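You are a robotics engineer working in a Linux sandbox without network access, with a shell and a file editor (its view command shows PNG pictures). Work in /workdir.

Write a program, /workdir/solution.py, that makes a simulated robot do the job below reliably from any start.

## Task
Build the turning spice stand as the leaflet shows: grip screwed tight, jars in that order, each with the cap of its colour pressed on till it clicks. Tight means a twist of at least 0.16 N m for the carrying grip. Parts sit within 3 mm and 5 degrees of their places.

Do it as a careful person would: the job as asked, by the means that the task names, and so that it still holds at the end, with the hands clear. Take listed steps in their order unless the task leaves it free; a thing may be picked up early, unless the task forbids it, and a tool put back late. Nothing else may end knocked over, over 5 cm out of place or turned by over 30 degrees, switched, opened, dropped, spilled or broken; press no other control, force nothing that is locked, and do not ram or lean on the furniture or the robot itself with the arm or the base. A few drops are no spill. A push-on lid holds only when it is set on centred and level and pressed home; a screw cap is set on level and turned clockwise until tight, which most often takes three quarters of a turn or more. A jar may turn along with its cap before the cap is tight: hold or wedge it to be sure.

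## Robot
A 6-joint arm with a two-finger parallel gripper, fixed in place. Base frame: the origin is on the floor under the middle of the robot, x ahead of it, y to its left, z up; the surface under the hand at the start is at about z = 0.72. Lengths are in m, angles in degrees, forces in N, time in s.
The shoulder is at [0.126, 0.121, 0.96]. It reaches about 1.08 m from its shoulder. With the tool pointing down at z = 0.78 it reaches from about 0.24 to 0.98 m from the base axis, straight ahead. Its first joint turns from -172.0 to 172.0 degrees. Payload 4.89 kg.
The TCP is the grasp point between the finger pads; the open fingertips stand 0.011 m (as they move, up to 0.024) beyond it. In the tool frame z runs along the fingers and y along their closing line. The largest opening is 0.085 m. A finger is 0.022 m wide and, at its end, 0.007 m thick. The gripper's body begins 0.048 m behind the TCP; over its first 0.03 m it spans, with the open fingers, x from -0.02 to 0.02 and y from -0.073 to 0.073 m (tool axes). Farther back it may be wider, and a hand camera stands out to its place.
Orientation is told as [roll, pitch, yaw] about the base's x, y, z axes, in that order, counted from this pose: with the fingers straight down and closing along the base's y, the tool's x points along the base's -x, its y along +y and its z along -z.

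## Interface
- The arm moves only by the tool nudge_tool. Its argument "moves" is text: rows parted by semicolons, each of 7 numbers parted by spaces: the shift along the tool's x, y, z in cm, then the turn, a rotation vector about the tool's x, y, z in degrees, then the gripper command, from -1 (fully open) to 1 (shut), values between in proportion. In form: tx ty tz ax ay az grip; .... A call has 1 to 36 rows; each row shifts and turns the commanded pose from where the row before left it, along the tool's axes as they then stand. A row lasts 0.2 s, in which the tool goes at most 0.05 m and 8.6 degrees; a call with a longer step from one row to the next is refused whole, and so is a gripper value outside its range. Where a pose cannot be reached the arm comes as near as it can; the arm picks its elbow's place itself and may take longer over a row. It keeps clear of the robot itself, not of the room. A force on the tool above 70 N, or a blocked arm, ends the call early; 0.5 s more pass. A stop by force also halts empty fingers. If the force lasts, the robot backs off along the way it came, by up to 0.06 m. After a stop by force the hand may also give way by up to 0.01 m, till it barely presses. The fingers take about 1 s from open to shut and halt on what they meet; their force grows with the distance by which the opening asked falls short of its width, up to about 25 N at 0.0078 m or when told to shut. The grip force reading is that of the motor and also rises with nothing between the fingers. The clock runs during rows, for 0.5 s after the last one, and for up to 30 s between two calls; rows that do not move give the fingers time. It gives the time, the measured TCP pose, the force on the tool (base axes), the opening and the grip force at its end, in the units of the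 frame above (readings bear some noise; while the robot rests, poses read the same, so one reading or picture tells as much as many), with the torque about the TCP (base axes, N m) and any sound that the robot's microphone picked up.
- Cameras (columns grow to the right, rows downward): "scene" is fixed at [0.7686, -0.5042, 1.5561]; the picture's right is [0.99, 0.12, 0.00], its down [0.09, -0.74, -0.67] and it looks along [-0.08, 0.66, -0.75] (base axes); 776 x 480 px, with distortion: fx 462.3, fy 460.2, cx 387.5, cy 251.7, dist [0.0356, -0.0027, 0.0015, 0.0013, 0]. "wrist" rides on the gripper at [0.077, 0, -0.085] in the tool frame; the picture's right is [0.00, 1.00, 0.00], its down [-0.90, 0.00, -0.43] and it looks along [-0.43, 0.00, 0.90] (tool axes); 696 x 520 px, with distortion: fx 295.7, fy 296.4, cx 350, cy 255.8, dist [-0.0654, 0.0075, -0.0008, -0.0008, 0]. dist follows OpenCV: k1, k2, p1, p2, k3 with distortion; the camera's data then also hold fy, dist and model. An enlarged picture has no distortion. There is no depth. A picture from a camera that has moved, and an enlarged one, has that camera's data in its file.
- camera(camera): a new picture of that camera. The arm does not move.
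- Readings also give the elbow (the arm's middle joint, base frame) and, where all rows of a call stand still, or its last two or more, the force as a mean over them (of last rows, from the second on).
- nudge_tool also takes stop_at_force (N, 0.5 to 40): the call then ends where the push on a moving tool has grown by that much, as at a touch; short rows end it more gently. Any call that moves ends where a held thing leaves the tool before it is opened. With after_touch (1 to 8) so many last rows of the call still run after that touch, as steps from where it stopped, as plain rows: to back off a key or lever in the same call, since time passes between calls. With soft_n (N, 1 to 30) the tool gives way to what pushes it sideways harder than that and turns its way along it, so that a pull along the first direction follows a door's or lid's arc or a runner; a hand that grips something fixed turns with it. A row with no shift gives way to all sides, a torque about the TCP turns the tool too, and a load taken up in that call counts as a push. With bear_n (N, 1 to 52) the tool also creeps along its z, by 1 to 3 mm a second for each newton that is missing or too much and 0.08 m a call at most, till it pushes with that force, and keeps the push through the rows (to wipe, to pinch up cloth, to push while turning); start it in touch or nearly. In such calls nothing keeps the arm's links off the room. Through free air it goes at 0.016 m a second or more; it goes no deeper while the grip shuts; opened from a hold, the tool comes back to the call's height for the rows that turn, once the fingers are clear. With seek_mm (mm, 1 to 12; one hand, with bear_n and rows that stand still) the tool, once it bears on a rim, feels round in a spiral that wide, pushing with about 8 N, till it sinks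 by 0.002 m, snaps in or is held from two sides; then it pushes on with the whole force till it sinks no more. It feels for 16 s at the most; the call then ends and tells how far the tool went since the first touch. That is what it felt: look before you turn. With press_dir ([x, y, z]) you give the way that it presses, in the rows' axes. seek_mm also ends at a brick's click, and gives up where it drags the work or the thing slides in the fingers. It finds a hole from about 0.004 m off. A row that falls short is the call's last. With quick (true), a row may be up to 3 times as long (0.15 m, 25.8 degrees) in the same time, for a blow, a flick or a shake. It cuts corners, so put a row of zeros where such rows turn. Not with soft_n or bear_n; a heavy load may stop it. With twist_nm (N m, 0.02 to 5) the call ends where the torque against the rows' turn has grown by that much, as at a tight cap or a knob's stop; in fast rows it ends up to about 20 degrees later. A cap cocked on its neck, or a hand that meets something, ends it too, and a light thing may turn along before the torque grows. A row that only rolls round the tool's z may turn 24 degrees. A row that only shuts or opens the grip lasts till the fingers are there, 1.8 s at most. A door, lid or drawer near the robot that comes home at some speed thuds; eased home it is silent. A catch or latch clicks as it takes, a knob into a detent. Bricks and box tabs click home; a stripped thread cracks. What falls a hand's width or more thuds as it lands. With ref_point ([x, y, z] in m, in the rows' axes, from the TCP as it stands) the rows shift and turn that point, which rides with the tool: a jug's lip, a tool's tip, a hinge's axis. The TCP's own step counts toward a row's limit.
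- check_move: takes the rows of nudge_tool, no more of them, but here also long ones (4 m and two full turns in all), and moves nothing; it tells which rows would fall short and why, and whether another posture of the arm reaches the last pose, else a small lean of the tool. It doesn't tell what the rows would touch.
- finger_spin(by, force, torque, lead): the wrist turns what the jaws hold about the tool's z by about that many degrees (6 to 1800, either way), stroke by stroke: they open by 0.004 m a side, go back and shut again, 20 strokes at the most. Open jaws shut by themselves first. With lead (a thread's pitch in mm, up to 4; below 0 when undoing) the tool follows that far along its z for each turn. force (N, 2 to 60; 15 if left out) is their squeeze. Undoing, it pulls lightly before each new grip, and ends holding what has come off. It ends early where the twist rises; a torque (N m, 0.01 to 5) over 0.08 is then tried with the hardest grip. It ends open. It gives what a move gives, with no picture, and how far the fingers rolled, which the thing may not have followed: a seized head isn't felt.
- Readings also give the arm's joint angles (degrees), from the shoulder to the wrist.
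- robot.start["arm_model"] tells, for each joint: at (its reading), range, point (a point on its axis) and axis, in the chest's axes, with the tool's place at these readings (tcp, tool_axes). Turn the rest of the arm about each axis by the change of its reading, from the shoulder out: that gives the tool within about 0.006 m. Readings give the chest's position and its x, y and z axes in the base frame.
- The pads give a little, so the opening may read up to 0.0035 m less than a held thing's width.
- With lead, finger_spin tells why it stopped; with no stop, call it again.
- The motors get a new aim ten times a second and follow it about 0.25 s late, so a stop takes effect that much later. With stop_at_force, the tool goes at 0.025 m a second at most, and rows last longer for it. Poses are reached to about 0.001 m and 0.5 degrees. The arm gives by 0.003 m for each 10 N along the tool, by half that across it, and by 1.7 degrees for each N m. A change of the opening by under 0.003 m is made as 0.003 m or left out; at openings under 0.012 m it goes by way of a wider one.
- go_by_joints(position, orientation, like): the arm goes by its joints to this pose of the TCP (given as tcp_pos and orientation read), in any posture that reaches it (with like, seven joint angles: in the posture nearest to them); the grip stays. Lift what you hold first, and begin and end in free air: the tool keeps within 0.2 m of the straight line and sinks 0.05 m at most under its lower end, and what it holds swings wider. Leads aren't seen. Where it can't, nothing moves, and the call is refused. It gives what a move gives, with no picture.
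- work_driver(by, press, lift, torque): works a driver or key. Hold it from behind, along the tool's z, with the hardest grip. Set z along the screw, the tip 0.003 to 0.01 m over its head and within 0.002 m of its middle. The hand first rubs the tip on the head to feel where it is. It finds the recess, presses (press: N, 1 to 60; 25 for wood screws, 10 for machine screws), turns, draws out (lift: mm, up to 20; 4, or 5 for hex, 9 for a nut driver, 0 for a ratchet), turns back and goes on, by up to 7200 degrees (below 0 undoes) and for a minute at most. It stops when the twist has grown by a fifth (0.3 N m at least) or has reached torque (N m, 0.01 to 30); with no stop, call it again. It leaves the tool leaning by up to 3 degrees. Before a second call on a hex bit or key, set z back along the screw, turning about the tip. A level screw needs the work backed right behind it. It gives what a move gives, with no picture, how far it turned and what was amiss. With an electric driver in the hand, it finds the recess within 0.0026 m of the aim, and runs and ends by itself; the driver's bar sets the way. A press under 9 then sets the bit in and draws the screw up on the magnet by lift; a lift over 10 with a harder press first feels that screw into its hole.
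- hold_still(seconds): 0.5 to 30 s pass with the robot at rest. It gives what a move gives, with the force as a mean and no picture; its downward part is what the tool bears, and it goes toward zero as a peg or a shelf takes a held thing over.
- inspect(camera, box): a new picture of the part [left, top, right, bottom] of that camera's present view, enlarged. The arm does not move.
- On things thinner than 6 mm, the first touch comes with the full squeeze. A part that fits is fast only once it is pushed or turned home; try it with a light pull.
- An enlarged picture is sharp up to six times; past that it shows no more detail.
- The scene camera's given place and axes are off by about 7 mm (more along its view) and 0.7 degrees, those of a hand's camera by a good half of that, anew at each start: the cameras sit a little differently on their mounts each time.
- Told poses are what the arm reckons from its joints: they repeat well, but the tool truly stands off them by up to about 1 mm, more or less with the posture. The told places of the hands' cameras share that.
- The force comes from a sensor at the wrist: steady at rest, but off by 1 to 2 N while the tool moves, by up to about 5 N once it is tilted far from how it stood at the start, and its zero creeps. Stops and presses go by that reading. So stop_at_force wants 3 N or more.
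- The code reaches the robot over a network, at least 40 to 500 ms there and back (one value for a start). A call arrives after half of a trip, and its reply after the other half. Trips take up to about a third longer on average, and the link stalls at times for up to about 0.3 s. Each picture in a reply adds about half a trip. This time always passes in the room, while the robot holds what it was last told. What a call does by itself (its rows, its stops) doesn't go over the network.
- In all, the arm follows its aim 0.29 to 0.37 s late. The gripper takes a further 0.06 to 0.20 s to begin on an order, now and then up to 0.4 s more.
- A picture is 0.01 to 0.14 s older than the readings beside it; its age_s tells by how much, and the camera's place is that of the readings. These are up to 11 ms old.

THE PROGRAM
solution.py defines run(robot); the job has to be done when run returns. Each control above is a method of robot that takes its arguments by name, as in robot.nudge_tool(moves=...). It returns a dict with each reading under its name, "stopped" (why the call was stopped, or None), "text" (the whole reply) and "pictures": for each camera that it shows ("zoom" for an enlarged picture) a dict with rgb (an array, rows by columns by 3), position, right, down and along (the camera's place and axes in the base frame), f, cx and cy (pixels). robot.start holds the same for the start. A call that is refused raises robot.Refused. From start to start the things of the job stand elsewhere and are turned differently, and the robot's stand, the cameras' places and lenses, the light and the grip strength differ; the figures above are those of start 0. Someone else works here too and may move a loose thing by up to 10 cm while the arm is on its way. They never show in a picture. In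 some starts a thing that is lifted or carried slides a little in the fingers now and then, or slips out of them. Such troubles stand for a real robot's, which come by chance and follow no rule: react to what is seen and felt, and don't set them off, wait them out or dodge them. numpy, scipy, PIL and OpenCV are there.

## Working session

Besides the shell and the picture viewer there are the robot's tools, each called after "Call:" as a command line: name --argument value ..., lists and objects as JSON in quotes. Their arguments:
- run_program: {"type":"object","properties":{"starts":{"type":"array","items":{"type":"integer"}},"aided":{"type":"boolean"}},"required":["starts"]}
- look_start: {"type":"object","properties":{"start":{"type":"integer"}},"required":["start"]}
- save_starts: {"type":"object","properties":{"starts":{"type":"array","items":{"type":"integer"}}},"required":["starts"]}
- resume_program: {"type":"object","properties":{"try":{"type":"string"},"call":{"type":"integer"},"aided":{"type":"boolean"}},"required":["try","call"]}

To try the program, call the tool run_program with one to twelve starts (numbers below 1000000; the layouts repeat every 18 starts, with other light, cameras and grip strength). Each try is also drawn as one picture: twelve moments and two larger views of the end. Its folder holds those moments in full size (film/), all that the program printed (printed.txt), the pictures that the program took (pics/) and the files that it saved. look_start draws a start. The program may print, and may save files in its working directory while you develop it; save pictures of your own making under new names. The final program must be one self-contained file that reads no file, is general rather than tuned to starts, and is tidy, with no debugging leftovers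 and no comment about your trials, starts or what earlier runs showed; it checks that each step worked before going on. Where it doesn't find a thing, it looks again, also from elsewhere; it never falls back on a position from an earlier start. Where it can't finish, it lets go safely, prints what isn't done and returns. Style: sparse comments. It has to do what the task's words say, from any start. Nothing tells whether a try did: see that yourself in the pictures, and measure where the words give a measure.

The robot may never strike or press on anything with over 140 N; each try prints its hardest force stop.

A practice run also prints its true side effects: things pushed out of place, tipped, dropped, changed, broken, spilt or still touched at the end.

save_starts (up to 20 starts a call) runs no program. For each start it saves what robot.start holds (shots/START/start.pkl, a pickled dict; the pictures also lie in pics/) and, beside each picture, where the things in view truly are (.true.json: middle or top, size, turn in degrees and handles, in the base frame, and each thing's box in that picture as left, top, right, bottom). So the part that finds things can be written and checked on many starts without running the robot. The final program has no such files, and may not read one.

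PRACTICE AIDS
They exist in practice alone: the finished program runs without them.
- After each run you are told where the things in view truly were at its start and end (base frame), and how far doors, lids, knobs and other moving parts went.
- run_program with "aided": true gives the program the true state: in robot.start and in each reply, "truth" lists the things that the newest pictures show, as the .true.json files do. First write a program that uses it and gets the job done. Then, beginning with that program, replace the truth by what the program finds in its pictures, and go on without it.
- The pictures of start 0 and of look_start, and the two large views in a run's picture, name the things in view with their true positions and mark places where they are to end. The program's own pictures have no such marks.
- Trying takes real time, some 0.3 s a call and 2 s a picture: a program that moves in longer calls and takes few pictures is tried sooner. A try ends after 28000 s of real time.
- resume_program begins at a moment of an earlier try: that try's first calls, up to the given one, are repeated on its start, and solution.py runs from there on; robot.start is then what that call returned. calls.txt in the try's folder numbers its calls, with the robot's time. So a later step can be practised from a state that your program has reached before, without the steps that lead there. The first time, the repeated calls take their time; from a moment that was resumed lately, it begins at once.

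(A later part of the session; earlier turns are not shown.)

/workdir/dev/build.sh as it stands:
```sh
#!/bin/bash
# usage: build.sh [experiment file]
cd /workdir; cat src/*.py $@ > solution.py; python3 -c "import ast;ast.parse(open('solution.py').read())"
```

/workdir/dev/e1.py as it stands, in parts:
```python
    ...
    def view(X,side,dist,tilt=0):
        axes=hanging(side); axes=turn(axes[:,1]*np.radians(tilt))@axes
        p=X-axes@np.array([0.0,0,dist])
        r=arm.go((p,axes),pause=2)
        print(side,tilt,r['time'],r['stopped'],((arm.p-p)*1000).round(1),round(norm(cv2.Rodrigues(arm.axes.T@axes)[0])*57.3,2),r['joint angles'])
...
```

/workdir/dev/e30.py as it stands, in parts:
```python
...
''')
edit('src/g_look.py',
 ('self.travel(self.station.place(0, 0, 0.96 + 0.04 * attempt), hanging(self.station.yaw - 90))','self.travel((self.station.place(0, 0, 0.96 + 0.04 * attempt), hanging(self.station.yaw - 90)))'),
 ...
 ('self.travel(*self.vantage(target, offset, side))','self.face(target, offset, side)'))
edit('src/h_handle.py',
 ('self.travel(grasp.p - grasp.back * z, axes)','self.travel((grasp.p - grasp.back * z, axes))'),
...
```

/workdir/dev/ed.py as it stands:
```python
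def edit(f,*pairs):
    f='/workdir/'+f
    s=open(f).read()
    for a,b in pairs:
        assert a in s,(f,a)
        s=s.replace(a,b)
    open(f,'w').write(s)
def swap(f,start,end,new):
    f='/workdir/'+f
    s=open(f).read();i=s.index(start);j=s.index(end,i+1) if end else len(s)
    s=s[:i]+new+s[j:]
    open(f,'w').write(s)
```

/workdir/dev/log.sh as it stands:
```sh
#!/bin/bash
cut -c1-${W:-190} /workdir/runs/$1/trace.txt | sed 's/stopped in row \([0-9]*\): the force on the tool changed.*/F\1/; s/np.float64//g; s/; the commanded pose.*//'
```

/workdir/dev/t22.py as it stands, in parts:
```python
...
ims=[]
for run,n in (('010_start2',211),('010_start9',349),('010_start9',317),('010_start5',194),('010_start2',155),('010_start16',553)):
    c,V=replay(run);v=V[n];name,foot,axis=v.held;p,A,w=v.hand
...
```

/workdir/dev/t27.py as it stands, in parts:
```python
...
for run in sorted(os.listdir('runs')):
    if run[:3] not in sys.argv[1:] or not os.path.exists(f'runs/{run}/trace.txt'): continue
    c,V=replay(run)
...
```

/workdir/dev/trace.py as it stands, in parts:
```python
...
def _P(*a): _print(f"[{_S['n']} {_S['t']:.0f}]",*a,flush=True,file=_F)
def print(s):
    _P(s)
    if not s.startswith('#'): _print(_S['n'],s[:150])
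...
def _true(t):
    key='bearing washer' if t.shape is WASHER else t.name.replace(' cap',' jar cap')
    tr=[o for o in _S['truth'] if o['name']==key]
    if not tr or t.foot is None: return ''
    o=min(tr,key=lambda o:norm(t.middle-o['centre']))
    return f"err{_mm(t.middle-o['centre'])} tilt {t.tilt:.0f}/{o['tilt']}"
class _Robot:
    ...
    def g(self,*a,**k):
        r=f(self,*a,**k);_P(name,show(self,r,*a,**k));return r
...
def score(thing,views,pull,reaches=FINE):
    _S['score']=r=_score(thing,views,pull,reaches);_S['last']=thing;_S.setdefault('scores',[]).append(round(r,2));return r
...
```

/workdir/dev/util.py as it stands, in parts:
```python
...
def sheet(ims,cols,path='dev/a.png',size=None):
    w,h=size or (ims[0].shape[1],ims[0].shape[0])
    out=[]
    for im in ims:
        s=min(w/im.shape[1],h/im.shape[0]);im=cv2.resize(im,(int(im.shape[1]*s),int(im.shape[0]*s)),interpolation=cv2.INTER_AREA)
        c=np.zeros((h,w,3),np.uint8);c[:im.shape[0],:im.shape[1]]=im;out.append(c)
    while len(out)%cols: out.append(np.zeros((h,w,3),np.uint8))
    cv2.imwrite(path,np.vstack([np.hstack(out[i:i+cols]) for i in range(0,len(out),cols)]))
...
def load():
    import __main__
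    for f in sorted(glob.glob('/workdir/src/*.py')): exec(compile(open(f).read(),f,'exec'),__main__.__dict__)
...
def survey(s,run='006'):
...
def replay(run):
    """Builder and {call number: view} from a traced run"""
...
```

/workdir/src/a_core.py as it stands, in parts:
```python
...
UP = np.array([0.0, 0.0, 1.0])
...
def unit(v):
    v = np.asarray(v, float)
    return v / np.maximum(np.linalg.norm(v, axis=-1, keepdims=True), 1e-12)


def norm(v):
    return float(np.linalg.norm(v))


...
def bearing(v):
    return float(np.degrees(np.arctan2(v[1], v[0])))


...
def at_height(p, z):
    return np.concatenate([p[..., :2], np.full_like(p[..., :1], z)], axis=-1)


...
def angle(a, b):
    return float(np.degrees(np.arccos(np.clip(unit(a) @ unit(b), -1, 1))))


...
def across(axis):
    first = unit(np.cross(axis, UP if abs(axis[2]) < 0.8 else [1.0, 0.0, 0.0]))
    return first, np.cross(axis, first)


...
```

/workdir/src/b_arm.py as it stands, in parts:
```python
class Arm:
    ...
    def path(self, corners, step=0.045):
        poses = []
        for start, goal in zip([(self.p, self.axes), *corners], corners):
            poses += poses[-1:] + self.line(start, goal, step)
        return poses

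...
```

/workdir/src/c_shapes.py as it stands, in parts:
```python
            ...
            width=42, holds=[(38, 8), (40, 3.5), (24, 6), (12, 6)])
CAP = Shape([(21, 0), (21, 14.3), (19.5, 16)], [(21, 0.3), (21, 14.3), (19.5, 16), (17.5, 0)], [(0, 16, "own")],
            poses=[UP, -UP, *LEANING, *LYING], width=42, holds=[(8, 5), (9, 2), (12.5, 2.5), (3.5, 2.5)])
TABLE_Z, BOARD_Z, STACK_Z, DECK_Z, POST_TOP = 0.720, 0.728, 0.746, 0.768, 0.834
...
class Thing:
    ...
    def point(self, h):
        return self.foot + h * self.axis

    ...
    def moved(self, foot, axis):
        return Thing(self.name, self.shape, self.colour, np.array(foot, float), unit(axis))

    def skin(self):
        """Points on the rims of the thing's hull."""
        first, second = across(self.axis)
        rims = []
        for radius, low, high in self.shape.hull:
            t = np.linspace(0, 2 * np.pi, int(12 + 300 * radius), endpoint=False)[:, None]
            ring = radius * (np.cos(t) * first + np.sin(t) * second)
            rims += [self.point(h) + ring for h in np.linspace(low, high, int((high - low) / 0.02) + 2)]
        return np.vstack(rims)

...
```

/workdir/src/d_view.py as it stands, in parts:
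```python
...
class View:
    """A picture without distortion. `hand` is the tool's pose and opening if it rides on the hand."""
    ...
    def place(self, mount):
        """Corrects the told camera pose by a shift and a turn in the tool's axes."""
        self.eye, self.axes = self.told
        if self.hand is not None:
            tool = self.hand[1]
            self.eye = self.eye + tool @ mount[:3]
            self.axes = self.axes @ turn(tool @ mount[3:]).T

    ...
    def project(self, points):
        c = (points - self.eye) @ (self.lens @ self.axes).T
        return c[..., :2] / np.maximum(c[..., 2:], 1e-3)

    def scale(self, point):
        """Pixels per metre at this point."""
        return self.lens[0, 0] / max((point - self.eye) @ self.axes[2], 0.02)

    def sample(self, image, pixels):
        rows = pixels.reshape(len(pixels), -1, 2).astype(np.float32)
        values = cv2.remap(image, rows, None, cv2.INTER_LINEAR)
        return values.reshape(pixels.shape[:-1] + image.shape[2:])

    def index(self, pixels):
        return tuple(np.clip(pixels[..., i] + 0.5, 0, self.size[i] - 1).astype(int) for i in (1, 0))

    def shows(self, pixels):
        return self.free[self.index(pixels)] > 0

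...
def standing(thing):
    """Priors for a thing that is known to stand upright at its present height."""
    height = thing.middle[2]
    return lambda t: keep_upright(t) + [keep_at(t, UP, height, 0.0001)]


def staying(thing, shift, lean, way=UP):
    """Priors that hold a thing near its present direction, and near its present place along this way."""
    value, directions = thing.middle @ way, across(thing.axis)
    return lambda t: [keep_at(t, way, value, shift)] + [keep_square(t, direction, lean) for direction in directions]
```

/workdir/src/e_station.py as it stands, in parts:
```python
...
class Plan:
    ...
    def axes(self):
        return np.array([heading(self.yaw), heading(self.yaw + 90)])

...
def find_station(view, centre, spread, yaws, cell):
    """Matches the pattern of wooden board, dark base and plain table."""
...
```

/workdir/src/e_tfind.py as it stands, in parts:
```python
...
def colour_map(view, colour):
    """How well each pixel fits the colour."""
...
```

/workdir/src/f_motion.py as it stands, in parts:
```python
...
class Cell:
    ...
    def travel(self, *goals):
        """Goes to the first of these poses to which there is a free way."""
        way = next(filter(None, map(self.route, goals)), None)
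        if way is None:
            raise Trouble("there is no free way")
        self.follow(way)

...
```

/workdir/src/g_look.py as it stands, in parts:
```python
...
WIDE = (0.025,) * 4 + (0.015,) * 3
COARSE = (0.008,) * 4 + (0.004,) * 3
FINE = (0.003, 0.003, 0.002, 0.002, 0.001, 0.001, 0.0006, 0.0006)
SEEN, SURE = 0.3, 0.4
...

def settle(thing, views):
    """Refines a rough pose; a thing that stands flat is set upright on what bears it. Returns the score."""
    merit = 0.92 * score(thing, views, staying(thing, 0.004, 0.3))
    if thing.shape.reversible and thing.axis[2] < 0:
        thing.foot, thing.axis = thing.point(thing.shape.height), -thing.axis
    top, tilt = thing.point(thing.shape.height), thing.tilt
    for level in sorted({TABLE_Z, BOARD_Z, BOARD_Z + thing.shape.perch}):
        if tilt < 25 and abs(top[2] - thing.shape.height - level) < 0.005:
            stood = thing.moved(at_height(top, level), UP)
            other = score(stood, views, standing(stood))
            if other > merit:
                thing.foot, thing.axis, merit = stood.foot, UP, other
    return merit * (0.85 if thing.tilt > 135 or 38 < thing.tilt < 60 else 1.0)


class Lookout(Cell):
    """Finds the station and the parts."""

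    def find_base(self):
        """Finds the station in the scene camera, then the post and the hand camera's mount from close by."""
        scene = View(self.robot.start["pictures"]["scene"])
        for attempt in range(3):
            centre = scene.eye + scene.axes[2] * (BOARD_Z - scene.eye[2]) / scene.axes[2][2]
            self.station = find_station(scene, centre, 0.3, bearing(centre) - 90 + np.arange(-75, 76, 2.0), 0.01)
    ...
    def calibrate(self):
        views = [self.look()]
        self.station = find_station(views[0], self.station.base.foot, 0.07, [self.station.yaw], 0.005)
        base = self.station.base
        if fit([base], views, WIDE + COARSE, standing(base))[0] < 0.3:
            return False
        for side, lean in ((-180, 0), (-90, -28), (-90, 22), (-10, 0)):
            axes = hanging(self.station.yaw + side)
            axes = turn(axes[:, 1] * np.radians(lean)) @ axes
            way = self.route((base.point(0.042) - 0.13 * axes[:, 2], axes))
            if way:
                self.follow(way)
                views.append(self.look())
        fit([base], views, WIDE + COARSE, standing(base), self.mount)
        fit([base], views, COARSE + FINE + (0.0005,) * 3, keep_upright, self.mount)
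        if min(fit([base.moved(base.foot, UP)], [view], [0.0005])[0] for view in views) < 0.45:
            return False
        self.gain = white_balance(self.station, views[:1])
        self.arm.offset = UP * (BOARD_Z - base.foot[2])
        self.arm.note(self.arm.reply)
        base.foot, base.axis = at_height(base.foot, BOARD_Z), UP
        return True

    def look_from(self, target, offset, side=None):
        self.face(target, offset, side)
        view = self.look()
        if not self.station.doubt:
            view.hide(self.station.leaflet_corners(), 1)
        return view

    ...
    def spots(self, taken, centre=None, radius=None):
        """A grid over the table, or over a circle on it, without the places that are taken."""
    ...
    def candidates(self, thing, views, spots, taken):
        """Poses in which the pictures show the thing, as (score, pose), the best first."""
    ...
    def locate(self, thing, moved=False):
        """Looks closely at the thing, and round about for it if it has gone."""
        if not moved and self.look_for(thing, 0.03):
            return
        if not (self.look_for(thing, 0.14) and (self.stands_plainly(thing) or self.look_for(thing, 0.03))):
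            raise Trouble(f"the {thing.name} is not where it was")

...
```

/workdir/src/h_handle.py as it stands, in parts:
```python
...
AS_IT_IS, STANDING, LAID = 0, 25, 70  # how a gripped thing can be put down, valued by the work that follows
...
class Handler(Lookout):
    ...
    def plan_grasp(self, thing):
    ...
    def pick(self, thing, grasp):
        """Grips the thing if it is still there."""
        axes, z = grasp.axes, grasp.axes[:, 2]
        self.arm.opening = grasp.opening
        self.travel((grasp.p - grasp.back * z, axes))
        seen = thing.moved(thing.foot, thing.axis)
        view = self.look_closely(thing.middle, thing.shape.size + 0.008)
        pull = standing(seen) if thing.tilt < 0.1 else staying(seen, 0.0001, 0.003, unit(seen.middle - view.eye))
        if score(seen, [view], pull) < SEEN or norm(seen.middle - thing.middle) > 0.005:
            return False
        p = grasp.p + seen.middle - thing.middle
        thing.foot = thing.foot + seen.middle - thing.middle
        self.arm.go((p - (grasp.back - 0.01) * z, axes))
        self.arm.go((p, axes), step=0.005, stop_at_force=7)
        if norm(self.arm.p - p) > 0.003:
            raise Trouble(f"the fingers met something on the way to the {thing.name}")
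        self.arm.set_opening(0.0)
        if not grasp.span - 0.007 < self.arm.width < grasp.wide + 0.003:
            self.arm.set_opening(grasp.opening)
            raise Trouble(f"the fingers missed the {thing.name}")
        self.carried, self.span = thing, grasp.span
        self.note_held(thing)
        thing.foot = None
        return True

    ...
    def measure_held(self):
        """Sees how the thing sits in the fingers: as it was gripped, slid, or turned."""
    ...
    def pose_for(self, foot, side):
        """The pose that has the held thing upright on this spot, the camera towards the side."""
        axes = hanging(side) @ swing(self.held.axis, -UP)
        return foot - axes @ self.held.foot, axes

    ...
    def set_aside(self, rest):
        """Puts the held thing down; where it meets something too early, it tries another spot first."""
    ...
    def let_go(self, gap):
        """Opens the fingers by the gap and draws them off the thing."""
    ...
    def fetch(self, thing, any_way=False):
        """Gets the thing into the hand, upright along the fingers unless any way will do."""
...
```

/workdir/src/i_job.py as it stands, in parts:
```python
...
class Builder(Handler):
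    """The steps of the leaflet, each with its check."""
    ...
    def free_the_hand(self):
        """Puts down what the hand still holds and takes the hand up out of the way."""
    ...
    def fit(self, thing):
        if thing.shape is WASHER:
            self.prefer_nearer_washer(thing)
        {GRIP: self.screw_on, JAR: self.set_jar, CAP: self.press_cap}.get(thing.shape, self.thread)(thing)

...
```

```bash
cd /workdir; for s in 3 13; do echo == $s; W=150 dev/log.sh 012_start$s | grep -v -E "nudge_tool|survey|look_for.*True|set_aside" | sed "s/'//g" | cut -c1-135; done; dev/log.sh 012_start11; ls runs/012_start11/pics
```

```text
== 3
[15 21] find_base ([679.3, 199.7, 728.0], [0.0, 0.0, 0.1], [0.3, 1.2, -3.3, 2.1, -0.9, 5.2])
[55 119] plan_grasp black cap cost 97 rest 70 tool 45 span 0.042 open 0.058
[61 140] pick (black cap, True, score [0.73], err[-0.6, -0.1, -0.3] tilt 180/0, 0.042)
[64 146] measure_held (score [0.6, 0.62], [2.5, -0.0, 17.3], [-0.703, 0.0, 0.711], err[-0.2, -0.1, 0.9] tilt 90/90)
[71 158] STATE black cap err[3.3, -1.9, 0.6] tilt 90/90
[80 172] plan_grasp black cap cost 48 rest 25 tool 45 span 0.042 open 0.058
[86 186] pick (black cap, True, score [0.79], err[-0.5, 1.0, -0.3] tilt 90/90, 0.042)
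[89 193] measure_held (score [0.58, 0.63], [-12.2, -0.0, 35.2], [0.706, 0.0, -0.709], err[2.0, -2.6, -6.7] tilt 0/180)
[96 206] STATE black cap err[1.3, -2.9, 0.0] tilt 0/180
[105 222] plan_grasp brass collar cost 36 rest 25 tool 15 span 0.026 open 0.042
[108 227] pick (brass collar, False, score [0.0], err[-64.9, -15.1, 5.8] tilt 35/0, 0.042)
[117 240] look_for (brass collar, 0.03, False, [-409.2, 233.9], 35, err[-64.4, -15.1, 5.6] tilt 35/0)
[126 252] plan_grasp brass collar cost 1 rest 0 tool 0 span 0.026 open 0.042
[132 265] pick (brass collar, True, score [0.75], err[-0.3, 0.6, 0.0] tilt 0/0, 0.0252)
[135 269] measure_held (score [0.89, 0.89], [-0.6, 0.0, 26.4], [0.003, -0.0, -1.0], err[0.2, 0.6, -0.2] tilt 0/0)
[139 277] plan_grasp brass collar cost 52 rest 25 tool 50 span 0.026 open 0.042
[145 289] pick (brass collar, True, score [0.81], err[0.1, 1.1, 0.0] tilt 0/0, 0.024)
[148 294] measure_held (score [0.69, 0.69], [-9.0, 0.0, 30.1], [0.767, -0.0, -0.641], err[0.4, 0.1, 0.7] tilt 90/90)
[155 307] STATE brass collar err[1.2, 0.1, 0.8] tilt 90/90
[155 307] plan_grasp lower washer cost 1 rest 0 tool 0 span 0.05 open 0.066
[161 319] pick (lower washer, True, score [0.67], err[0.0, 0.4, 0.0] tilt 0/0, 0.0479)
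[168 331] STATE lower washer err[-0.2, 0.7, 0.0] tilt 0/0
[168 331] plan_grasp ball ring cost 1 rest 0 tool 0 span 0.05 open 0.066
[174 344] pick (ball ring, True, score [0.85], err[0.6, 0.9, 0.0] tilt 0/0, 0.0461)
[181 354] STATE ball ring err[-0.4, 3.4, 0.0] tilt 0/0
[212 413] FETCH black cap err[-0.7, 0.6, 1.3] tilt 2/180
[221 455] plan_grasp black cap cost 1 rest 0 tool 0 span 0.042 open 0.058
[227 469] pick (black cap, True, score [0.81], err[-0.3, 0.7, 2.3] tilt 0/180, 0.0408)
[230 472] measure_held (score [0.62, 0.61], [0.2, 0.0, 25.2], [-0.003, -0.0, -1.0], err[-0.2, 0.1, 2.4] tilt 0/179)
[237 484] STATE black cap err[1.2, -3.2, 0.0] tilt 0/180
[237 484] FETCH brass collar err[-0.2, 0.6, 0.3] tilt 89/90
[246 496] plan_grasp brass collar cost 49 rest 25 tool 44 span 0.026 open 0.042
[252 511] pick (brass collar, True, score [0.7], err[0.2, 0.4, -0.0] tilt 89/90, 0.024)
[255 518] measure_held (score [0.57, 0.58], [7.7, 0.0, 29.3], [-0.707, 0.0, -0.708], err[0.3, 0.8, 0.5] tilt 0/179)
[259 528] plan_grasp brass collar cost 1 rest 0 tool 0 span 0.026 open 0.042
[265 539] pick (brass collar, True, score [0.77], err[-0.2, 1.4, 0.0] tilt 0/180, 0.024)
[268 542] measure_held (score [0.7, 0.71], [-0.1, 0.0, 26.7], [-0.003, -0.0, -1.0], err[0.4, 0.8, 0.3] tilt 0/180)
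[275 554] STATE brass collar err[0.6, 0.3, 0.0] tilt 0/180
[275 554] FETCH lower washer err[-0.1, 0.6, -0.0] tilt 0/0
[275 554] plan_grasp lower washer cost 28 rest 0 tool 0 span 0.05 open 0.066
[281 567] pick (lower washer, True, score [0.82], err[0.4, 0.9, 0.0] tilt 0/0, 0.0485)
[284 570] measure_held (score [0.75, 0.74], [-1.0, 0.0, 21.5], [0.0, -0.0, -1.0], err[1.1, 0.2, -0.3] tilt 0/0)
[291 582] STATE lower washer err[0.7, 0.5, 0.0] tilt 0/0
[291 582] FETCH upper washer err[-0.4, 1.3, 0.0] tilt 0/0
[291 582] plan_grasp upper washer cost 1 rest 0 tool 0 span 0.05 open 0.066
[297 594] pick (upper washer, True, score [0.86], err[-0.1, 1.2, 0.0] tilt 0/0, 0.0461)
[300 600] measure_held (score [0.75, 0.72], [-0.8, 0.0, 16.7], [-0.005, -0.0, -1.0], err[0.5, -0.0, -0.2] tilt 0/0)
[307 611] STATE upper washer err[0.5, -0.1, 0.0] tilt 0/0
[307 611] FETCH ball ring err[-0.4, 0.7, 0.0] tilt 0/0
[307 611] plan_grasp ball ring cost 28 rest 0 tool 0 span 0.05 open 0.066
[313 625] pick (ball ring, True, score [0.85], err[0.2, 0.4, 0.0] tilt 0/0, 0.0461)
[316 628] measure_held (score [0.89, 0.85], [-0.5, 0.0, 21.9], [0.002, -0.0, -1.0], err[0.4, 0.3, 0.2] tilt 0/0)
[323 640] STATE ball ring err[0.7, 0.2, 0.0] tilt 0/0
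[327 647] Not done: lower washer, ball ring, upper washer, turntable, brass collar, carrying grip, toothpick jar, ginger jar, thyme jar
== 13
[15 19] find_base ([645.0, 304.0, 728.0], [-0.0, -0.0, -0.2], [-6.1, 3.2, 5.2, -7.1, -0.2, -7.8])
[56 108] plan_grasp yellow cap cost 97 rest 70 tool 45 span 0.042 open 0.058
[62 126] pick (yellow cap, True, score [0.62], , 0.0415)
[72 142] STATE yellow cap 
[81 154] look_for (yellow cap, 0.03, False, [-30.3, -230.1], 90, )
[99 174] plan_grasp yellow cap cost 48 rest 25 tool 43 span 0.042 open 0.058
[105 187] pick (yellow cap, True, score [0.58], , 0.0415)
[108 193] measure_held (score [0.46, 0.45], [-16.7, -0.0, 36.9], [0.769, 0.0, -0.64], )
[115 204] STATE yellow cap 
[124 218] plan_grasp brass collar cost 38 rest 25 tool 16 span 0.026 open 0.042
[130 228] pick (brass collar, True, score [0.82], err[0.7, -0.6, 0.1] tilt 30/30, 0.0259)
[133 232] measure_held (score [0.78, 0.68], [-4.1, 0.0, 29.5], [0.47, 0.0, -0.882], err[0.3, -0.5, 0.1] tilt 0/1)
[137 240] plan_grasp brass collar cost 1 rest 0 tool 0 span 0.026 open 0.042
[143 249] pick (brass collar, True, score [0.83], err[1.3, -1.1, 0.0] tilt 0/0, 0.0259)
[146 252] measure_held (score [0.74, 0.74], [-0.9, 0.0, 26.5], [0.002, 0.0, -1.0], err[0.8, -0.3, -0.4] tilt 0/0)
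[150 259] plan_grasp brass collar cost 52 rest 25 tool 50 span 0.026 open 0.042
[156 269] pick (brass collar, True, score [0.78], err[1.2, -0.6, 0.0] tilt 0/0, 0.0259)
[159 274] measure_held (score [0.59, 0.62], [-10.4, 0.0, 30.7], [0.766, 0.0, -0.643], err[0.9, -0.3, 0.9] tilt 90/90)
[166 284] STATE brass collar err[4.5, -1.3, 1.5] tilt 90/90
[166 284] plan_grasp lower washer cost 1 rest 0 tool 0 span 0.05 open 0.066
[172 294] pick (lower washer, True, score [0.7], err[1.1, -0.8, 0.0] tilt 0/0, 0.048)
[179 303] STATE lower washer err[0.9, -1.4, 0.0] tilt 0/0
[179 303] plan_grasp ball ring cost 1 rest 0 tool 0 span 0.05 open 0.066
[185 314] pick (ball ring, True, score [0.84], err[1.0, -1.0, 0.0] tilt 0/0, 0.0497)
[192 322] STATE ball ring err[-6.2, -1.0, 0.0] tilt 0/0
[223 371] FETCH yellow cap 
[223 371] plan_grasp yellow cap cost 1 rest 0 tool 0 span 0.042 open 0.058
[229 411] pick (yellow cap, True, score [0.39], , 0.0415)
[232 414] measure_held (score [0.66, 0.66], [-1.1, 0.0, 22.7], [0.001, 0.0, -1.0], )
[239 424] STATE yellow cap 
[239 424] FETCH brass collar err[0.3, -0.3, 0.6] tilt 88/90
[248 433] plan_grasp brass collar cost 48 rest 25 tool 44 span 0.026 open 0.042
[254 446] pick (brass collar, True, score [0.73], err[0.3, -0.6, 0.7] tilt 89/90, 0.024)
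[257 451] measure_held (score [0.65, 0.65], [-7.4, 0.0, 30.2], [0.709, -0.0, -0.706], err[0.2, -0.2, 0.9] tilt 0/179)
[261 459] plan_grasp brass collar cost 1 rest 0 tool 0 span 0.026 open 0.042
[267 469] pick (brass collar, True, score [0.76], err[0.6, -0.1, 0.0] tilt 0/180, 0.0259)
[270 472] measure_held (score [0.75, 0.75], [0.7, 0.0, 27.8], [-0.003, -0.0, -1.0], err[0.7, 0.3, 0.1] tilt 0/180)
[277 482] STATE brass collar err[0.2, -0.1, 0.0] tilt 0/180
[277 482] FETCH lower washer err[0.5, -1.1, -0.0] tilt 0/0
[277 482] plan_grasp lower washer cost 28 rest 0 tool 0 span 0.05 open 0.066
[283 492] pick (lower washer, True, score [0.79], err[1.0, -0.6, 0.0] tilt 0/0, 0.0499)
[286 495] measure_held (score [0.68, 0.69], [-0.4, -0.0, 21.8], [0.002, 0.0, -1.0], err[1.3, 0.8, 0.1] tilt 0/0)
[293 505] STATE lower washer err[0.6, 0.6, 0.0] tilt 0/0
[293 505] FETCH upper washer err[0.9, 0.1, 0.0] tilt 0/0
[302 523] plan_grasp upper washer cost 2 rest 0 tool 0 span 0.05 open 0.066
[308 535] pick (upper washer, True, score [0.85], err[1.4, -0.7, 0.0] tilt 0/0, 0.048)
[311 540] measure_held (score [0.74, 0.73], [-1.4, -0.0, 16.4], [0.002, 0.0, -1.0], err[0.9, 0.1, -0.1] tilt 0/0)
[318 549] STATE upper washer err[0.8, 0.1, 0.0] tilt 0/0
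[318 549] FETCH ball ring err[1.0, -0.9, 0.0] tilt 0/0
[318 549] plan_grasp ball ring cost 28 rest 0 tool 0 span 0.05 open 0.066
[324 559] pick (ball ring, True, score [0.79], err[0.6, -0.2, 0.0] tilt 0/0, 0.048)
[327 562] measure_held (score [0.87, 0.87], [-0.2, 0.0, 22.3], [0.004, -0.0, -1.0], err[0.3, 0.4, -0.2] tilt 0/1)
[334 572] STATE ball ring err[0.5, 0.0, 0.0] tilt 0/0
[338 577] Not done: lower washer, ball ring, upper washer, turntable, brass collar, carrying grip, toothpick jar, ginger jar, thyme jar
[18 18] Stopped: the base is not to be seen.
[21 21] Not done: lower washer, ball ring, upper washer, turntable, brass collar, carrying grip, toothpick jar, ginger jar, thyme jar, curry jar, chilli jar, pepper jar, salt jar, blue cap, 
000_scene.json
000_scene.png
000_wrist.json
000_wrist.png
003_wrist.json
003_wrist.png
007_scene.json
007_scene.png
010_wrist.json
010_wrist.png
014_scene.json
014_scene.png
017_wrist.json
017_wrist.png
021_scene.json
021_scene.png
```

```bash
cd /workdir; python3 - <<'E'
import sys;sys.path.insert(0,'dev');from util import *
f=sorted(glob.glob('runs/012_start11/pics/*.png'));print(f)
sheet([cv2.imread(x) for x in f],4,size=(420,315))
E
```

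```text
['runs/012_start11/pics/000_scene.png', 'runs/012_start11/pics/000_wrist.png', 'runs/012_start11/pics/003_wrist.png', 'runs/012_start11/pics/007_scene.png', 'runs/012_start11/pics/010_wrist.png', 'runs/012_start11/pics/014_scene.png', 'runs/012_start11/pics/017_wrist.png', 'runs/012_start11/pics/021_scene.png']
```

View /workdir/dev/a.png

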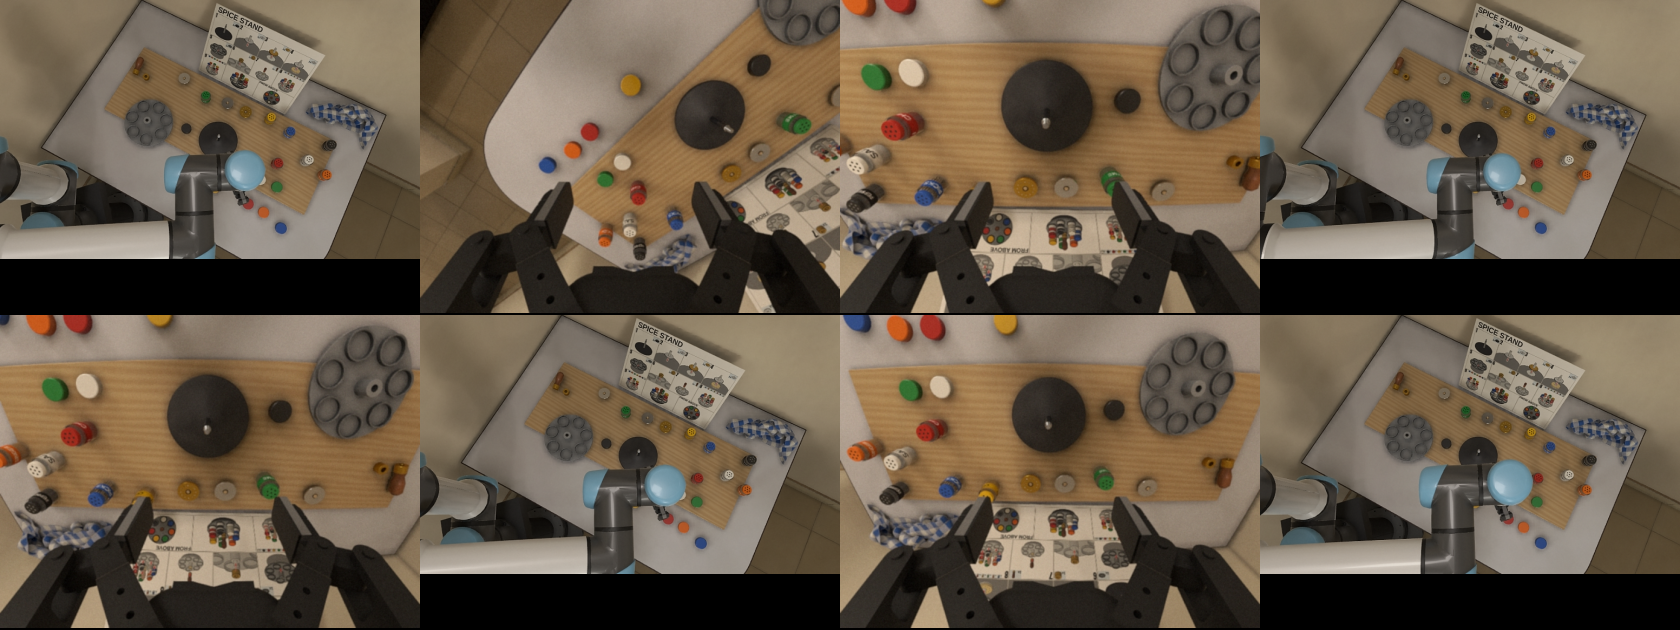

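```bash
cd /workdir; cat > dev/t28.py <<'E'
import sys,os;sys.path.insert(0,'dev');from util import *;load()
d=pickle.load(open('runs/012_start11/log.pkl','rb'))
for l in d['log']:
    if l['n'] not in(3,10,17): continue
    v=View(dict(l['pic'],rgb=cv2.imread(f"runs/012_start11/pics/{l['n']:03d}_wrist.png")[:,:,::-1]),(l['p'],l['axes'],l['width']))
    b=find_station(v,d['post'],.07,[d['yaw']],.005).base;f=b.foot.copy()
    q=fit([b],[v],WIDE+COARSE,standing(b));f1=b.foot.copy();q2=fit([b],[v],COARSE+FINE,keep_upright);print(f,f1,q,b.foot,q2)
ims=[]
for run,name,ns in (('012_start3','black cap',(215,218,221,224)),('012_start13','yellow cap',(115,226,232,239))):
    c,V=replay(run);t=[t for t in c.things if t.name==name][0]
    for n in ns:
        v=V[n]
        if run.endswith('t3'): o=tr(v,'black jar cap');mid=np.array(o['centre'])
        else:
            m=colour_map(v,'yellow');m=cv2.GaussianBlur(m*v.free,(0,0),15);yy,xx=np.mgrid[:m.shape[0],:m.shape[1]];m=m*np.exp(-((xx-350)**2+(yy-230)**2)/200**2);u=np.array(np.unravel_index(m.argmax(),m.shape))[::-1];mid=None
        if mid is not None: u=v.project(mid);h=int(.04*v.scale(mid))
        else: h=60 if v.kind=='camera' else 230
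        im=cv2.warpAffine(v.image[:,:,::-1].clip(0,255).astype(np.uint8),np.array([[1,0,h-u[0]],[0,1,h-u[1]]],float),(2*h,2*h));ims.append(cv2.resize(im,(400,400),interpolation=cv2.INTER_CUBIC))
sheet(ims,4)
E
python3 dev/t28.py
```

```text
[0.64419669 0.16381245 0.728     ] [0.64465567 0.16456304 0.72799407] [0.17623751] [0.64550076 0.16483841 0.72211418] [0.77305954]
```

View /workdir/dev/a.png

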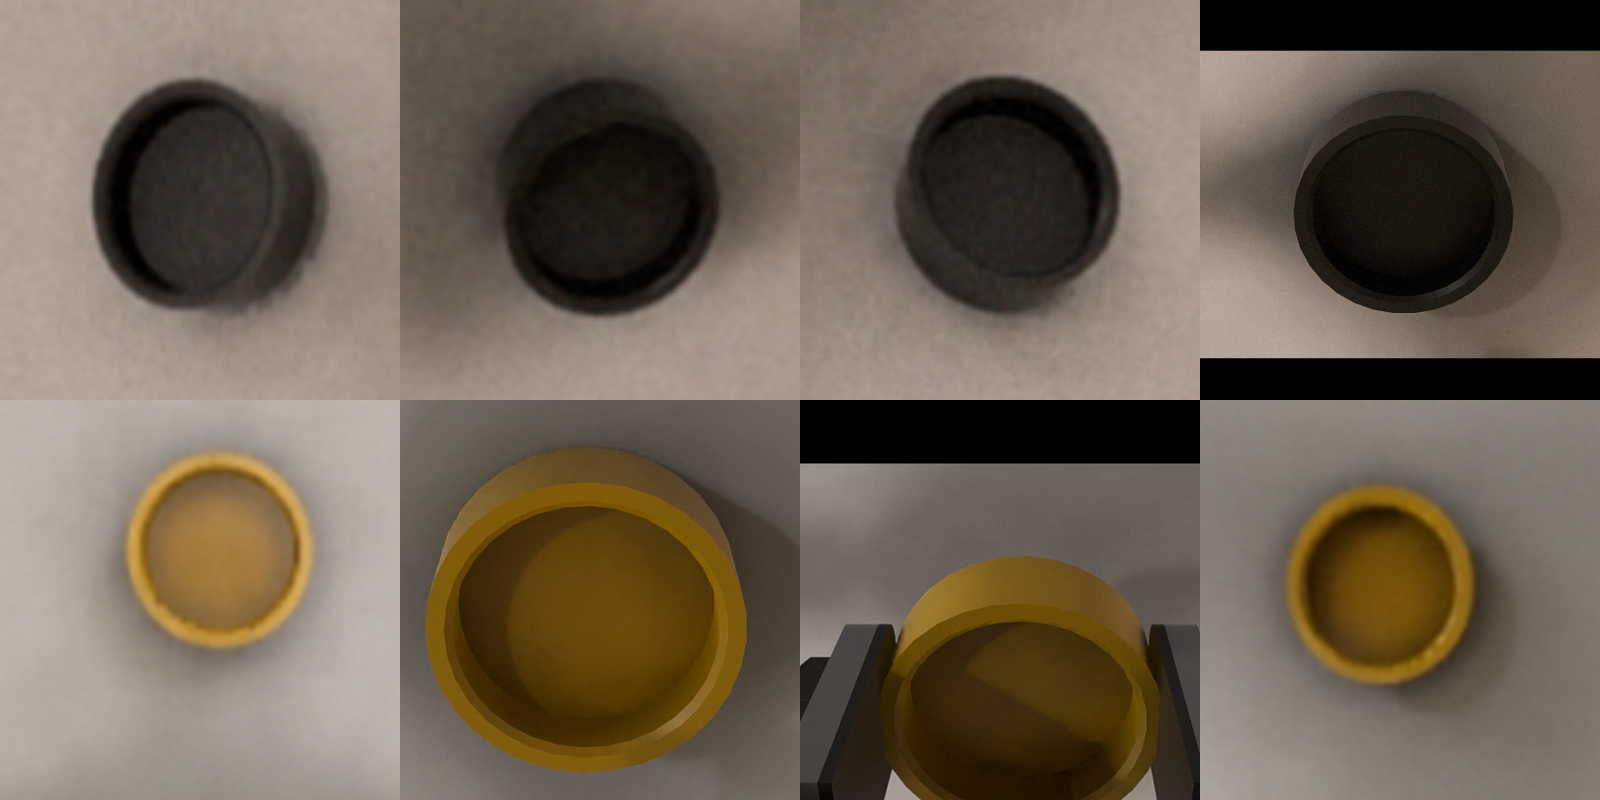

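```bash
cd /workdir; cat > dev/t29.py <<'E'
import sys,os;sys.path.insert(0,'dev');from util import *;load()
def hollow(cap,view):
    facing=unit(view.eye-cap.middle)@cap.axis
    first,second=across(cap.axis);t=np.radians(np.arange(0,360,5))[:,None,None]
    rays=(np.cos(t)*first+np.sin(t)*second)*np.arange(.011,.0176,.0005)[:,None]
    px=view.project(cap.point(CAP.height*(facing>0))+rays)
    level=np.log(view.sample(cv2.GaussianBlur(view.image.max(axis=2),(0,0),max(.6,.0003*view.scale(cap.middle))),px)+15)
    seen=view.shows(px).all(axis=1)
    if seen.sum()<40: return None
    bend=np.ptp(level[seen],axis=1)
    return round(abs(facing),2),np.percentile(bend,(40,60,75)).round(2).tolist()
for run in ('012_start3','012_start13','010_start9','010_start16','010_start5','010_start10'):
    c,V=replay(run);lines=open(f'runs/{run}/trace.txt').read().split('\n');R={}
    ns=[l['n'] for l in V.log]
    for line in lines:
        if 'look_for' in line and ' cap' in line and 'True' in line:
            n=int(line[1:].split()[0]);a=eval(line.split('look_for ')[1].replace('np.float64',''));t=[t for t in c.things if t.name==a[0]][0]
            i=ns.index(n);vs=[V[k] for k in ns[i-2:i+1]];t.foot=c.station.place(a[3][0]/1000,a[3][1]/1000,.73)
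            f=c.candidates(t,vs,c.spots([],t.foot,.03),[])
            if not f: continue
            p=f[0][1];z=V[ns[i+1]]
            print(run,n,a[0],round(p.tilt),a[5][-8:],[hollow(p,v) for v in vs],z.kind=='inspect' and hollow(p,z))
        if 'pick (' in line and ' cap' in line and 'True' in line:
            n=int(line[1:].split()[0]);k=max(m for m in ns if m<=n);v=V[k];name=line.split("'")[1];t=[t for t in c.things if t.name==name][0]
            mid=v.eye+v.axes[2]*((.733-v.eye[2])/v.axes[2][2]);f=c.candidates(t,[v],c.spots([],mid,.02),[])
            if f: print('   zoom',n,name,round(f[0][1].tilt),line[-20:-10],hollow(f[0][1],v))
E
python3 dev/t29.py 2>&1 | sed 's/np.float64//g; s/[()]//g'
```

```text
012_start3 55 black cap 0 tilt 0/0 [0.88, [0.05, 0.06, 0.06], 0.88, [0.1, 0.12, 0.13], 0.88, [0.07, 0.08, 0.1]] 0.94, [0.03, 0.04, 0.05]
   zoom 61 black cap 0  tilt 180/ 0.94, [0.03, 0.04, 0.06]
012_start3 80 black cap 90 lt 90/90 [0.23, [0.06, 0.07, 0.1], 0.48, [0.62, 0.78, 0.85], 0.24, [0.08, 0.11, 0.13]] 0.94, [0.33, 0.81, 0.9]
   zoom 86 black cap 90  tilt 90/9 0.94, [0.29, 0.76, 0.81]
012_start3 221 black cap 0 lt 0/180 [0.87, [0.24, 1.02, 1.11], 0.88, [0.38, 0.78, 0.88], 0.88, [0.18, 0.88, 0.99]] 0.91, [0.26, 0.71, 0.82]
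   zoom 227 black cap 0 tilt 0/180 0.91, [0.27, 0.77, 0.83]
012_start13 56 yellow cap 0  [0.87, [0.01, 0.02, 0.02], 0.89, [0.03, 0.03, 0.04], 0.88, [0.03, 0.03, 0.03]] 0.94, [0.01, 0.02, 0.02]
   zoom 62 yellow cap 0 [0.62]', ' 0.94, [0.01, 0.02, 0.02]
012_start13 90 yellow cap 98  [0.13, [0.02, 0.04, 0.05], 0.58, [0.19, 0.25, 0.31], 0.15, [0.02, 0.03, 0.04]] False
012_start13 99 yellow cap 87  [0.28, [0.05, 0.07, 0.09], 0.42, [0.2, 0.24, 0.3], 0.31, [0.06, 0.08, 0.11]] 0.9, [0.23, 0.5, 0.55]
   zoom 105 yellow cap 91 [0.58]', ' 0.93, [0.3, 0.44, 0.49]
   zoom 229 yellow cap 179 [0.39]', ' 0.91, [0.35, 0.43, 0.46]
010_start9 375 blue cap 0  [0.88, [0.02, 0.02, 0.02], 0.87, [0.04, 0.05, 0.06], 0.87, [0.02, 0.03, 0.03]] 0.9, [0.01, 0.01, 0.01]
   zoom 380 blue cap 0 [0.78]', ' 0.9, [0.01, 0.01, 0.01]
010_start9 397 orange cap 0  [0.87, [0.02, 0.03, 0.04], 0.88, [0.01, 0.02, 0.02], 0.87, [0.02, 0.03, 0.04]] 0.9, [0.01, 0.01, 0.01]
   zoom 402 orange cap 0 [0.77]', ' 0.9, [0.01, 0.01, 0.01]
010_start9 419 green cap 24  [0.62, [0.03, 0.03, 0.04], 0.85, [0.02, 0.03, 0.03], 0.96, [0.02, 0.03, 0.03]] 0.99, [0.02, 0.03, 0.05]
   zoom 424 green cap 21  [0.73]',  0.99, [0.01, 0.03, 0.06]
   zoom 435 green cap 0  [0.71]',  0.9, [0.01, 0.02, 0.02]
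   zoom 451 yellow cap 0 [0.77]', ' 0.9, [0.01, 0.01, 0.01]
   zoom 468 red cap 0 ] tilt 0/0 0.89, [0.01, 0.01, 0.01]
010_start9 485 black cap 1 tilt 1/0 [0.89, [0.04, 0.04, 0.05], 0.86, [0.04, 0.05, 0.06], 0.88, [0.04, 0.05, 0.06]] 0.9, [0.03, 0.03, 0.05]
   zoom 490 black cap 0 3] tilt 1/ 0.9, [0.03, 0.04, 0.05]
010_start9 507 white cap 1 tilt 1/0 [0.88, [0.01, 0.01, 0.02], 0.88, [0.01, 0.01, 0.01], 0.88, [0.01, 0.01, 0.01]] 0.9, [0.01, 0.01, 0.01]
   zoom 512 white cap 0 1] tilt 0/ 0.9, [0.01, 0.01, 0.01]
   zoom 418 blue cap 0 [0.87]', ' 0.9, [0.01, 0.01, 0.01]
010_start16 435 orange cap 13  [0.83, [0.01, 0.01, 0.01], 0.96, [0.0, 0.01, 0.01], 0.79, [0.01, 0.02, 0.02]] 0.9, [0.01, 0.01, 0.01]
   zoom 440 orange cap 13 [0.83]', ' 0.9, [0.0, 0.01, 0.01]
010_start16 457 green cap 0  [0.88, [0.01, 0.01, 0.02], 0.87, [0.01, 0.01, 0.02], 0.87, [0.01, 0.02, 0.02]] 0.9, [0.01, 0.01, 0.01]
   zoom 462 green cap 0 [0.76]', ' 0.9, [0.01, 0.01, 0.01]
010_start16 479 yellow cap 0  [0.88, [0.01, 0.02, 0.02], 0.88, [0.01, 0.01, 0.01], 0.88, [0.01, 0.01, 0.01]] 0.9, [0.01, 0.01, 0.01]
   zoom 484 yellow cap 0 [0.74]', ' 0.9, [0.01, 0.01, 0.01]
010_start16 501 red cap 0 tilt 0/0 [0.87, [0.01, 0.01, 0.02], 0.88, [0.01, 0.02, 0.02], 0.88, [0.01, 0.01, 0.02]] 0.91, [0.01, 0.01, 0.01]
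   zoom 506 red cap 0 ] tilt 0/0 0.91, [0.01, 0.01, 0.01]
010_start16 524 black cap 0 tilt 0/0 [0.88, [0.02, 0.02, 0.02], 0.87, [0.02, 0.02, 0.03], 0.87, [0.03, 0.03, 0.04]] 0.9, [0.02, 0.02, 0.03]
   zoom 529 black cap 0 ] tilt 0/0 0.9, [0.02, 0.02, 0.03]
010_start16 546 white cap 0 tilt 0/0 [0.88, [0.01, 0.01, 0.01], 0.87, [0.01, 0.01, 0.01], 0.87, [0.0, 0.0, 0.01]] 0.9, [0.01, 0.01, 0.01]
   zoom 551 white cap 24 ] tilt 0/0 0.98, [0.01, 0.05, 0.1]
   zoom 329 blue cap 0 [0.81]', ' 0.9, [0.01, 0.01, 0.01]
010_start5 346 orange cap 0  [0.88, [0.01, 0.01, 0.01], 0.88, [0.01, 0.01, 0.02], 0.88, [0.01, 0.01, 0.01]] 0.9, [0.01, 0.01, 0.01]
   zoom 351 orange cap 0 [0.83]', ' 0.9, [0.01, 0.01, 0.01]
   zoom 368 green cap 0 [0.82]', ' 0.9, [0.01, 0.01, 0.01]
   zoom 384 yellow cap 0 ] tilt 0/0 0.9, [0.01, 0.01, 0.01]
010_start5 401 red cap 13 lt 13/12 [0.75, [0.01, 0.01, 0.02], 0.88, [0.01, 0.01, 0.02], 0.97, [0.01, 0.01, 0.01]] 0.9, [0.01, 0.01, 0.01]
   zoom 406 red cap 12 tilt 13/12 0.91, [0.01, 0.01, 0.01]
   zoom 422 black cap 0 ] tilt 0/0 0.9, [0.02, 0.03, 0.03]
010_start5 439 white cap 13 lt 13/13 [0.83, [0.01, 0.01, 0.01], 0.95, [0.01, 0.01, 0.01], 0.78, [0.01, 0.01, 0.01]] 0.9, [0.01, 0.01, 0.01]
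   zoom 444 white cap 13 tilt 13/13 0.9, [0.01, 0.01, 0.01]
010_start10 394 blue cap 17  [0.7, [0.02, 0.03, 0.03], 0.88, [0.03, 0.03, 0.04], 0.97, [0.02, 0.02, 0.03]] 1.0, [0.02, 0.03, 0.03]
   zoom 399 blue cap 18 e [0.8]',  1.0, [0.02, 0.03, 0.03]
   zoom 410 blue cap 0 [0.81]', ' 0.9, [0.01, 0.01, 0.02]
   zoom 426 orange cap 0 [0.76]', ' 0.9, [0.01, 0.01, 0.01]
010_start10 445 green cap 0  [0.76, [0.02, 0.03, 0.04], 0.83, [0.02, 0.03, 0.03], 0.98, [0.02, 0.03, 0.03]] 0.91, [0.02, 0.02, 0.02]
   zoom 450 green cap 0  [0.78]',  0.9, [0.02, 0.02, 0.02]
   zoom 466 yellow cap 0 [0.81]', ' 0.91, [0.01, 0.01, 0.01]
   zoom 483 red cap 0 0] tilt 0/ 0.9, [0.01, 0.01, 0.01]
010_start10 500 black cap 15 lt 15/15 [0.82, [0.04, 0.05, 0.06], 0.97, [0.04, 0.05, 0.06], 0.76, [0.05, 0.06, 0.07]] 0.91, [0.03, 0.04, 0.05]
   zoom 505 black cap 15  tilt 15/1 0.9, [0.03, 0.04, 0.05]
   zoom 521 white cap 0 0] tilt 0/ 0.9, [0.01, 0.01, 0.01]
```

```bash
cd /workdir; cat > dev/e31.py <<'E'
import sys,re;sys.path.insert(0,'/workdir/dev')
from ed import *
edit('src/c_shapes.py',('(19.5, 16), (17.5, 0)]','(19.5, 16), (18.2, 0)]'),
('''    def skin(self):''','''    def turn_over(self):
        self.foot, self.axis = self.point(self.shape.height), -self.axis

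    def skin(self):'''))
swap('src/g_look.py','def settle(','class Lookout','''def wrong_way_up(thing, views):
    """A cap's two ends have one outline; the open one is told by the shade of its inner wall."""
    (first, second), t = across(thing.axis), np.radians(np.arange(0, 360, 5))[:, None, None]
    rays = (np.cos(t) * first + np.sin(t) * second) * np.arange(0.011, 0.0176, 0.0005)[:, None]
    votes = 0.0
    for view in views if thing.shape is CAP else ():
        facing, scale = unit(view.eye - thing.middle) @ thing.axis, view.scale(thing.middle)
        pixels = view.project(thing.point(CAP.height * (facing > 0)) + rays)
        pixels = pixels[view.shows(pixels).all(axis=1)]
        if abs(facing) > 0.35 and len(pixels) > len(rays) / 2:
            level = cv2.GaussianBlur(np.log(view.image.max(axis=2) + 15), (0, 0), max(0.7, 0.0003 * scale))
            hollow = np.percentile(np.ptp(view.sample(level, pixels), axis=1), 72) > 0.17
            votes += facing * abs(facing) * scale * (1 if hollow else -1)
    return votes > 0


def settle(thing, views):
    """Refines a rough pose; a thing that stands flat is set upright on what bears it. Returns the score."""
    merit = 0.92 * score(thing, views, staying(thing, 0.004, 0.3))
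    if thing.shape.reversible and thing.axis[2] < 0:
        thing.turn_over()
    if wrong_way_up(thing, views):
        thing.turn_over()
        merit = 0.92 * score(thing, views, staying(thing, 0.004, 0.3))
    height, axis = thing.shape.height, UP if thing.tilt < 90 else -UP
    top, lean = thing.point(height * (axis[2] > 0)), angle(thing.axis, axis)
    for level in sorted({TABLE_Z, BOARD_Z, BOARD_Z + thing.shape.perch}):
        if lean < 25 and abs(top[2] - height - level) < 0.005:
            stood = thing.moved(at_height(top, level + height * (axis[2] < 0)), axis)
            other = score(stood, views, standing(stood))
            if other > merit:
                thing.foot, thing.axis, merit = stood.foot, axis, other
    odd = 38 < thing.tilt < 60 or (thing.tilt > 135 and thing.shape is not CAP)
    return merit * (0.85 if odd else 1.0)


''')
edit('src/g_look.py',('''        if fit([base], views, WIDE + COARSE, standing(base))[0] < 0.3:
''','''        fit([base], views, WIDE + COARSE, standing(base))
        if fit([base.moved(base.foot, UP)], views, COARSE * 2 + FINE, keep_upright)[0] < 0.3:
'''))
edit('src/h_handle.py',('''        if score(seen, [view], pull) < SEEN or norm(seen.middle - thing.middle) > 0.005:
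            return False
''','''        if score(seen, [view], pull) < SEEN or norm(seen.middle - thing.middle) > 0.005 or wrong_way_up(seen, [view]):
            return False
'''))
E
python3 dev/e31.py
cat > dev/x_stage.py <<'E'


def _state(b,t):
    b.look_from(t.middle,0.25*UP);_P('STATE',t.name,_true(t))
def _stage(b):
    global wrong_way_up
    b.find_base();b.survey();w=wrong_way_up
    k=int(b.station.base.foot[0]*1e4)
    caps=[b.caps[6],b.caps[(0,5,4)[k%3]]]
    def attempt(f,*a):
        try: f(*a)
        except Trouble as e:
            print(f'staging: {e}');b.free_the_hand()
    def flipcap(cap):
        global wrong_way_up
        for _ in range(3):
            wrong_way_up=w;b.locate(cap);cap.turn_over();g=b.plan_grasp(cap);wrong_way_up=lambda *a:False
            if g.rest==AS_IT_IS: break
            if not b.pick(cap,g): continue
            b.set_aside(g.rest);_state(b,cap)
            if g.rest==STANDING: break
    for c in caps: attempt(flipcap,c)
    wrong_way_up=w;b.survey()
    for t in caps:
        def f():
            _P('FETCH',t.name,_true(t));b.fetch(t);b.set_aside(STANDING);_state(b,t)
        attempt(f)
    def table():
        t=b.stack[3];b.fetch(t);spot=b.station.place(-.27,.09,BOARD_Z+.075);b.travel(b.pose_for(spot,bearing(b.arm.axes[:,0])));b.let_go(.03);_state(b,t)
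        b.survey();_P('FETCH',t.name,_true(t));b.fetch(t);b.measure_held();b.set_aside(STANDING);_state(b,t)
    attempt(table)
Builder.build=_stage
E
bash dev/build.sh dev/trace.py dev/x_stage.py
```

```text
(no output)
```

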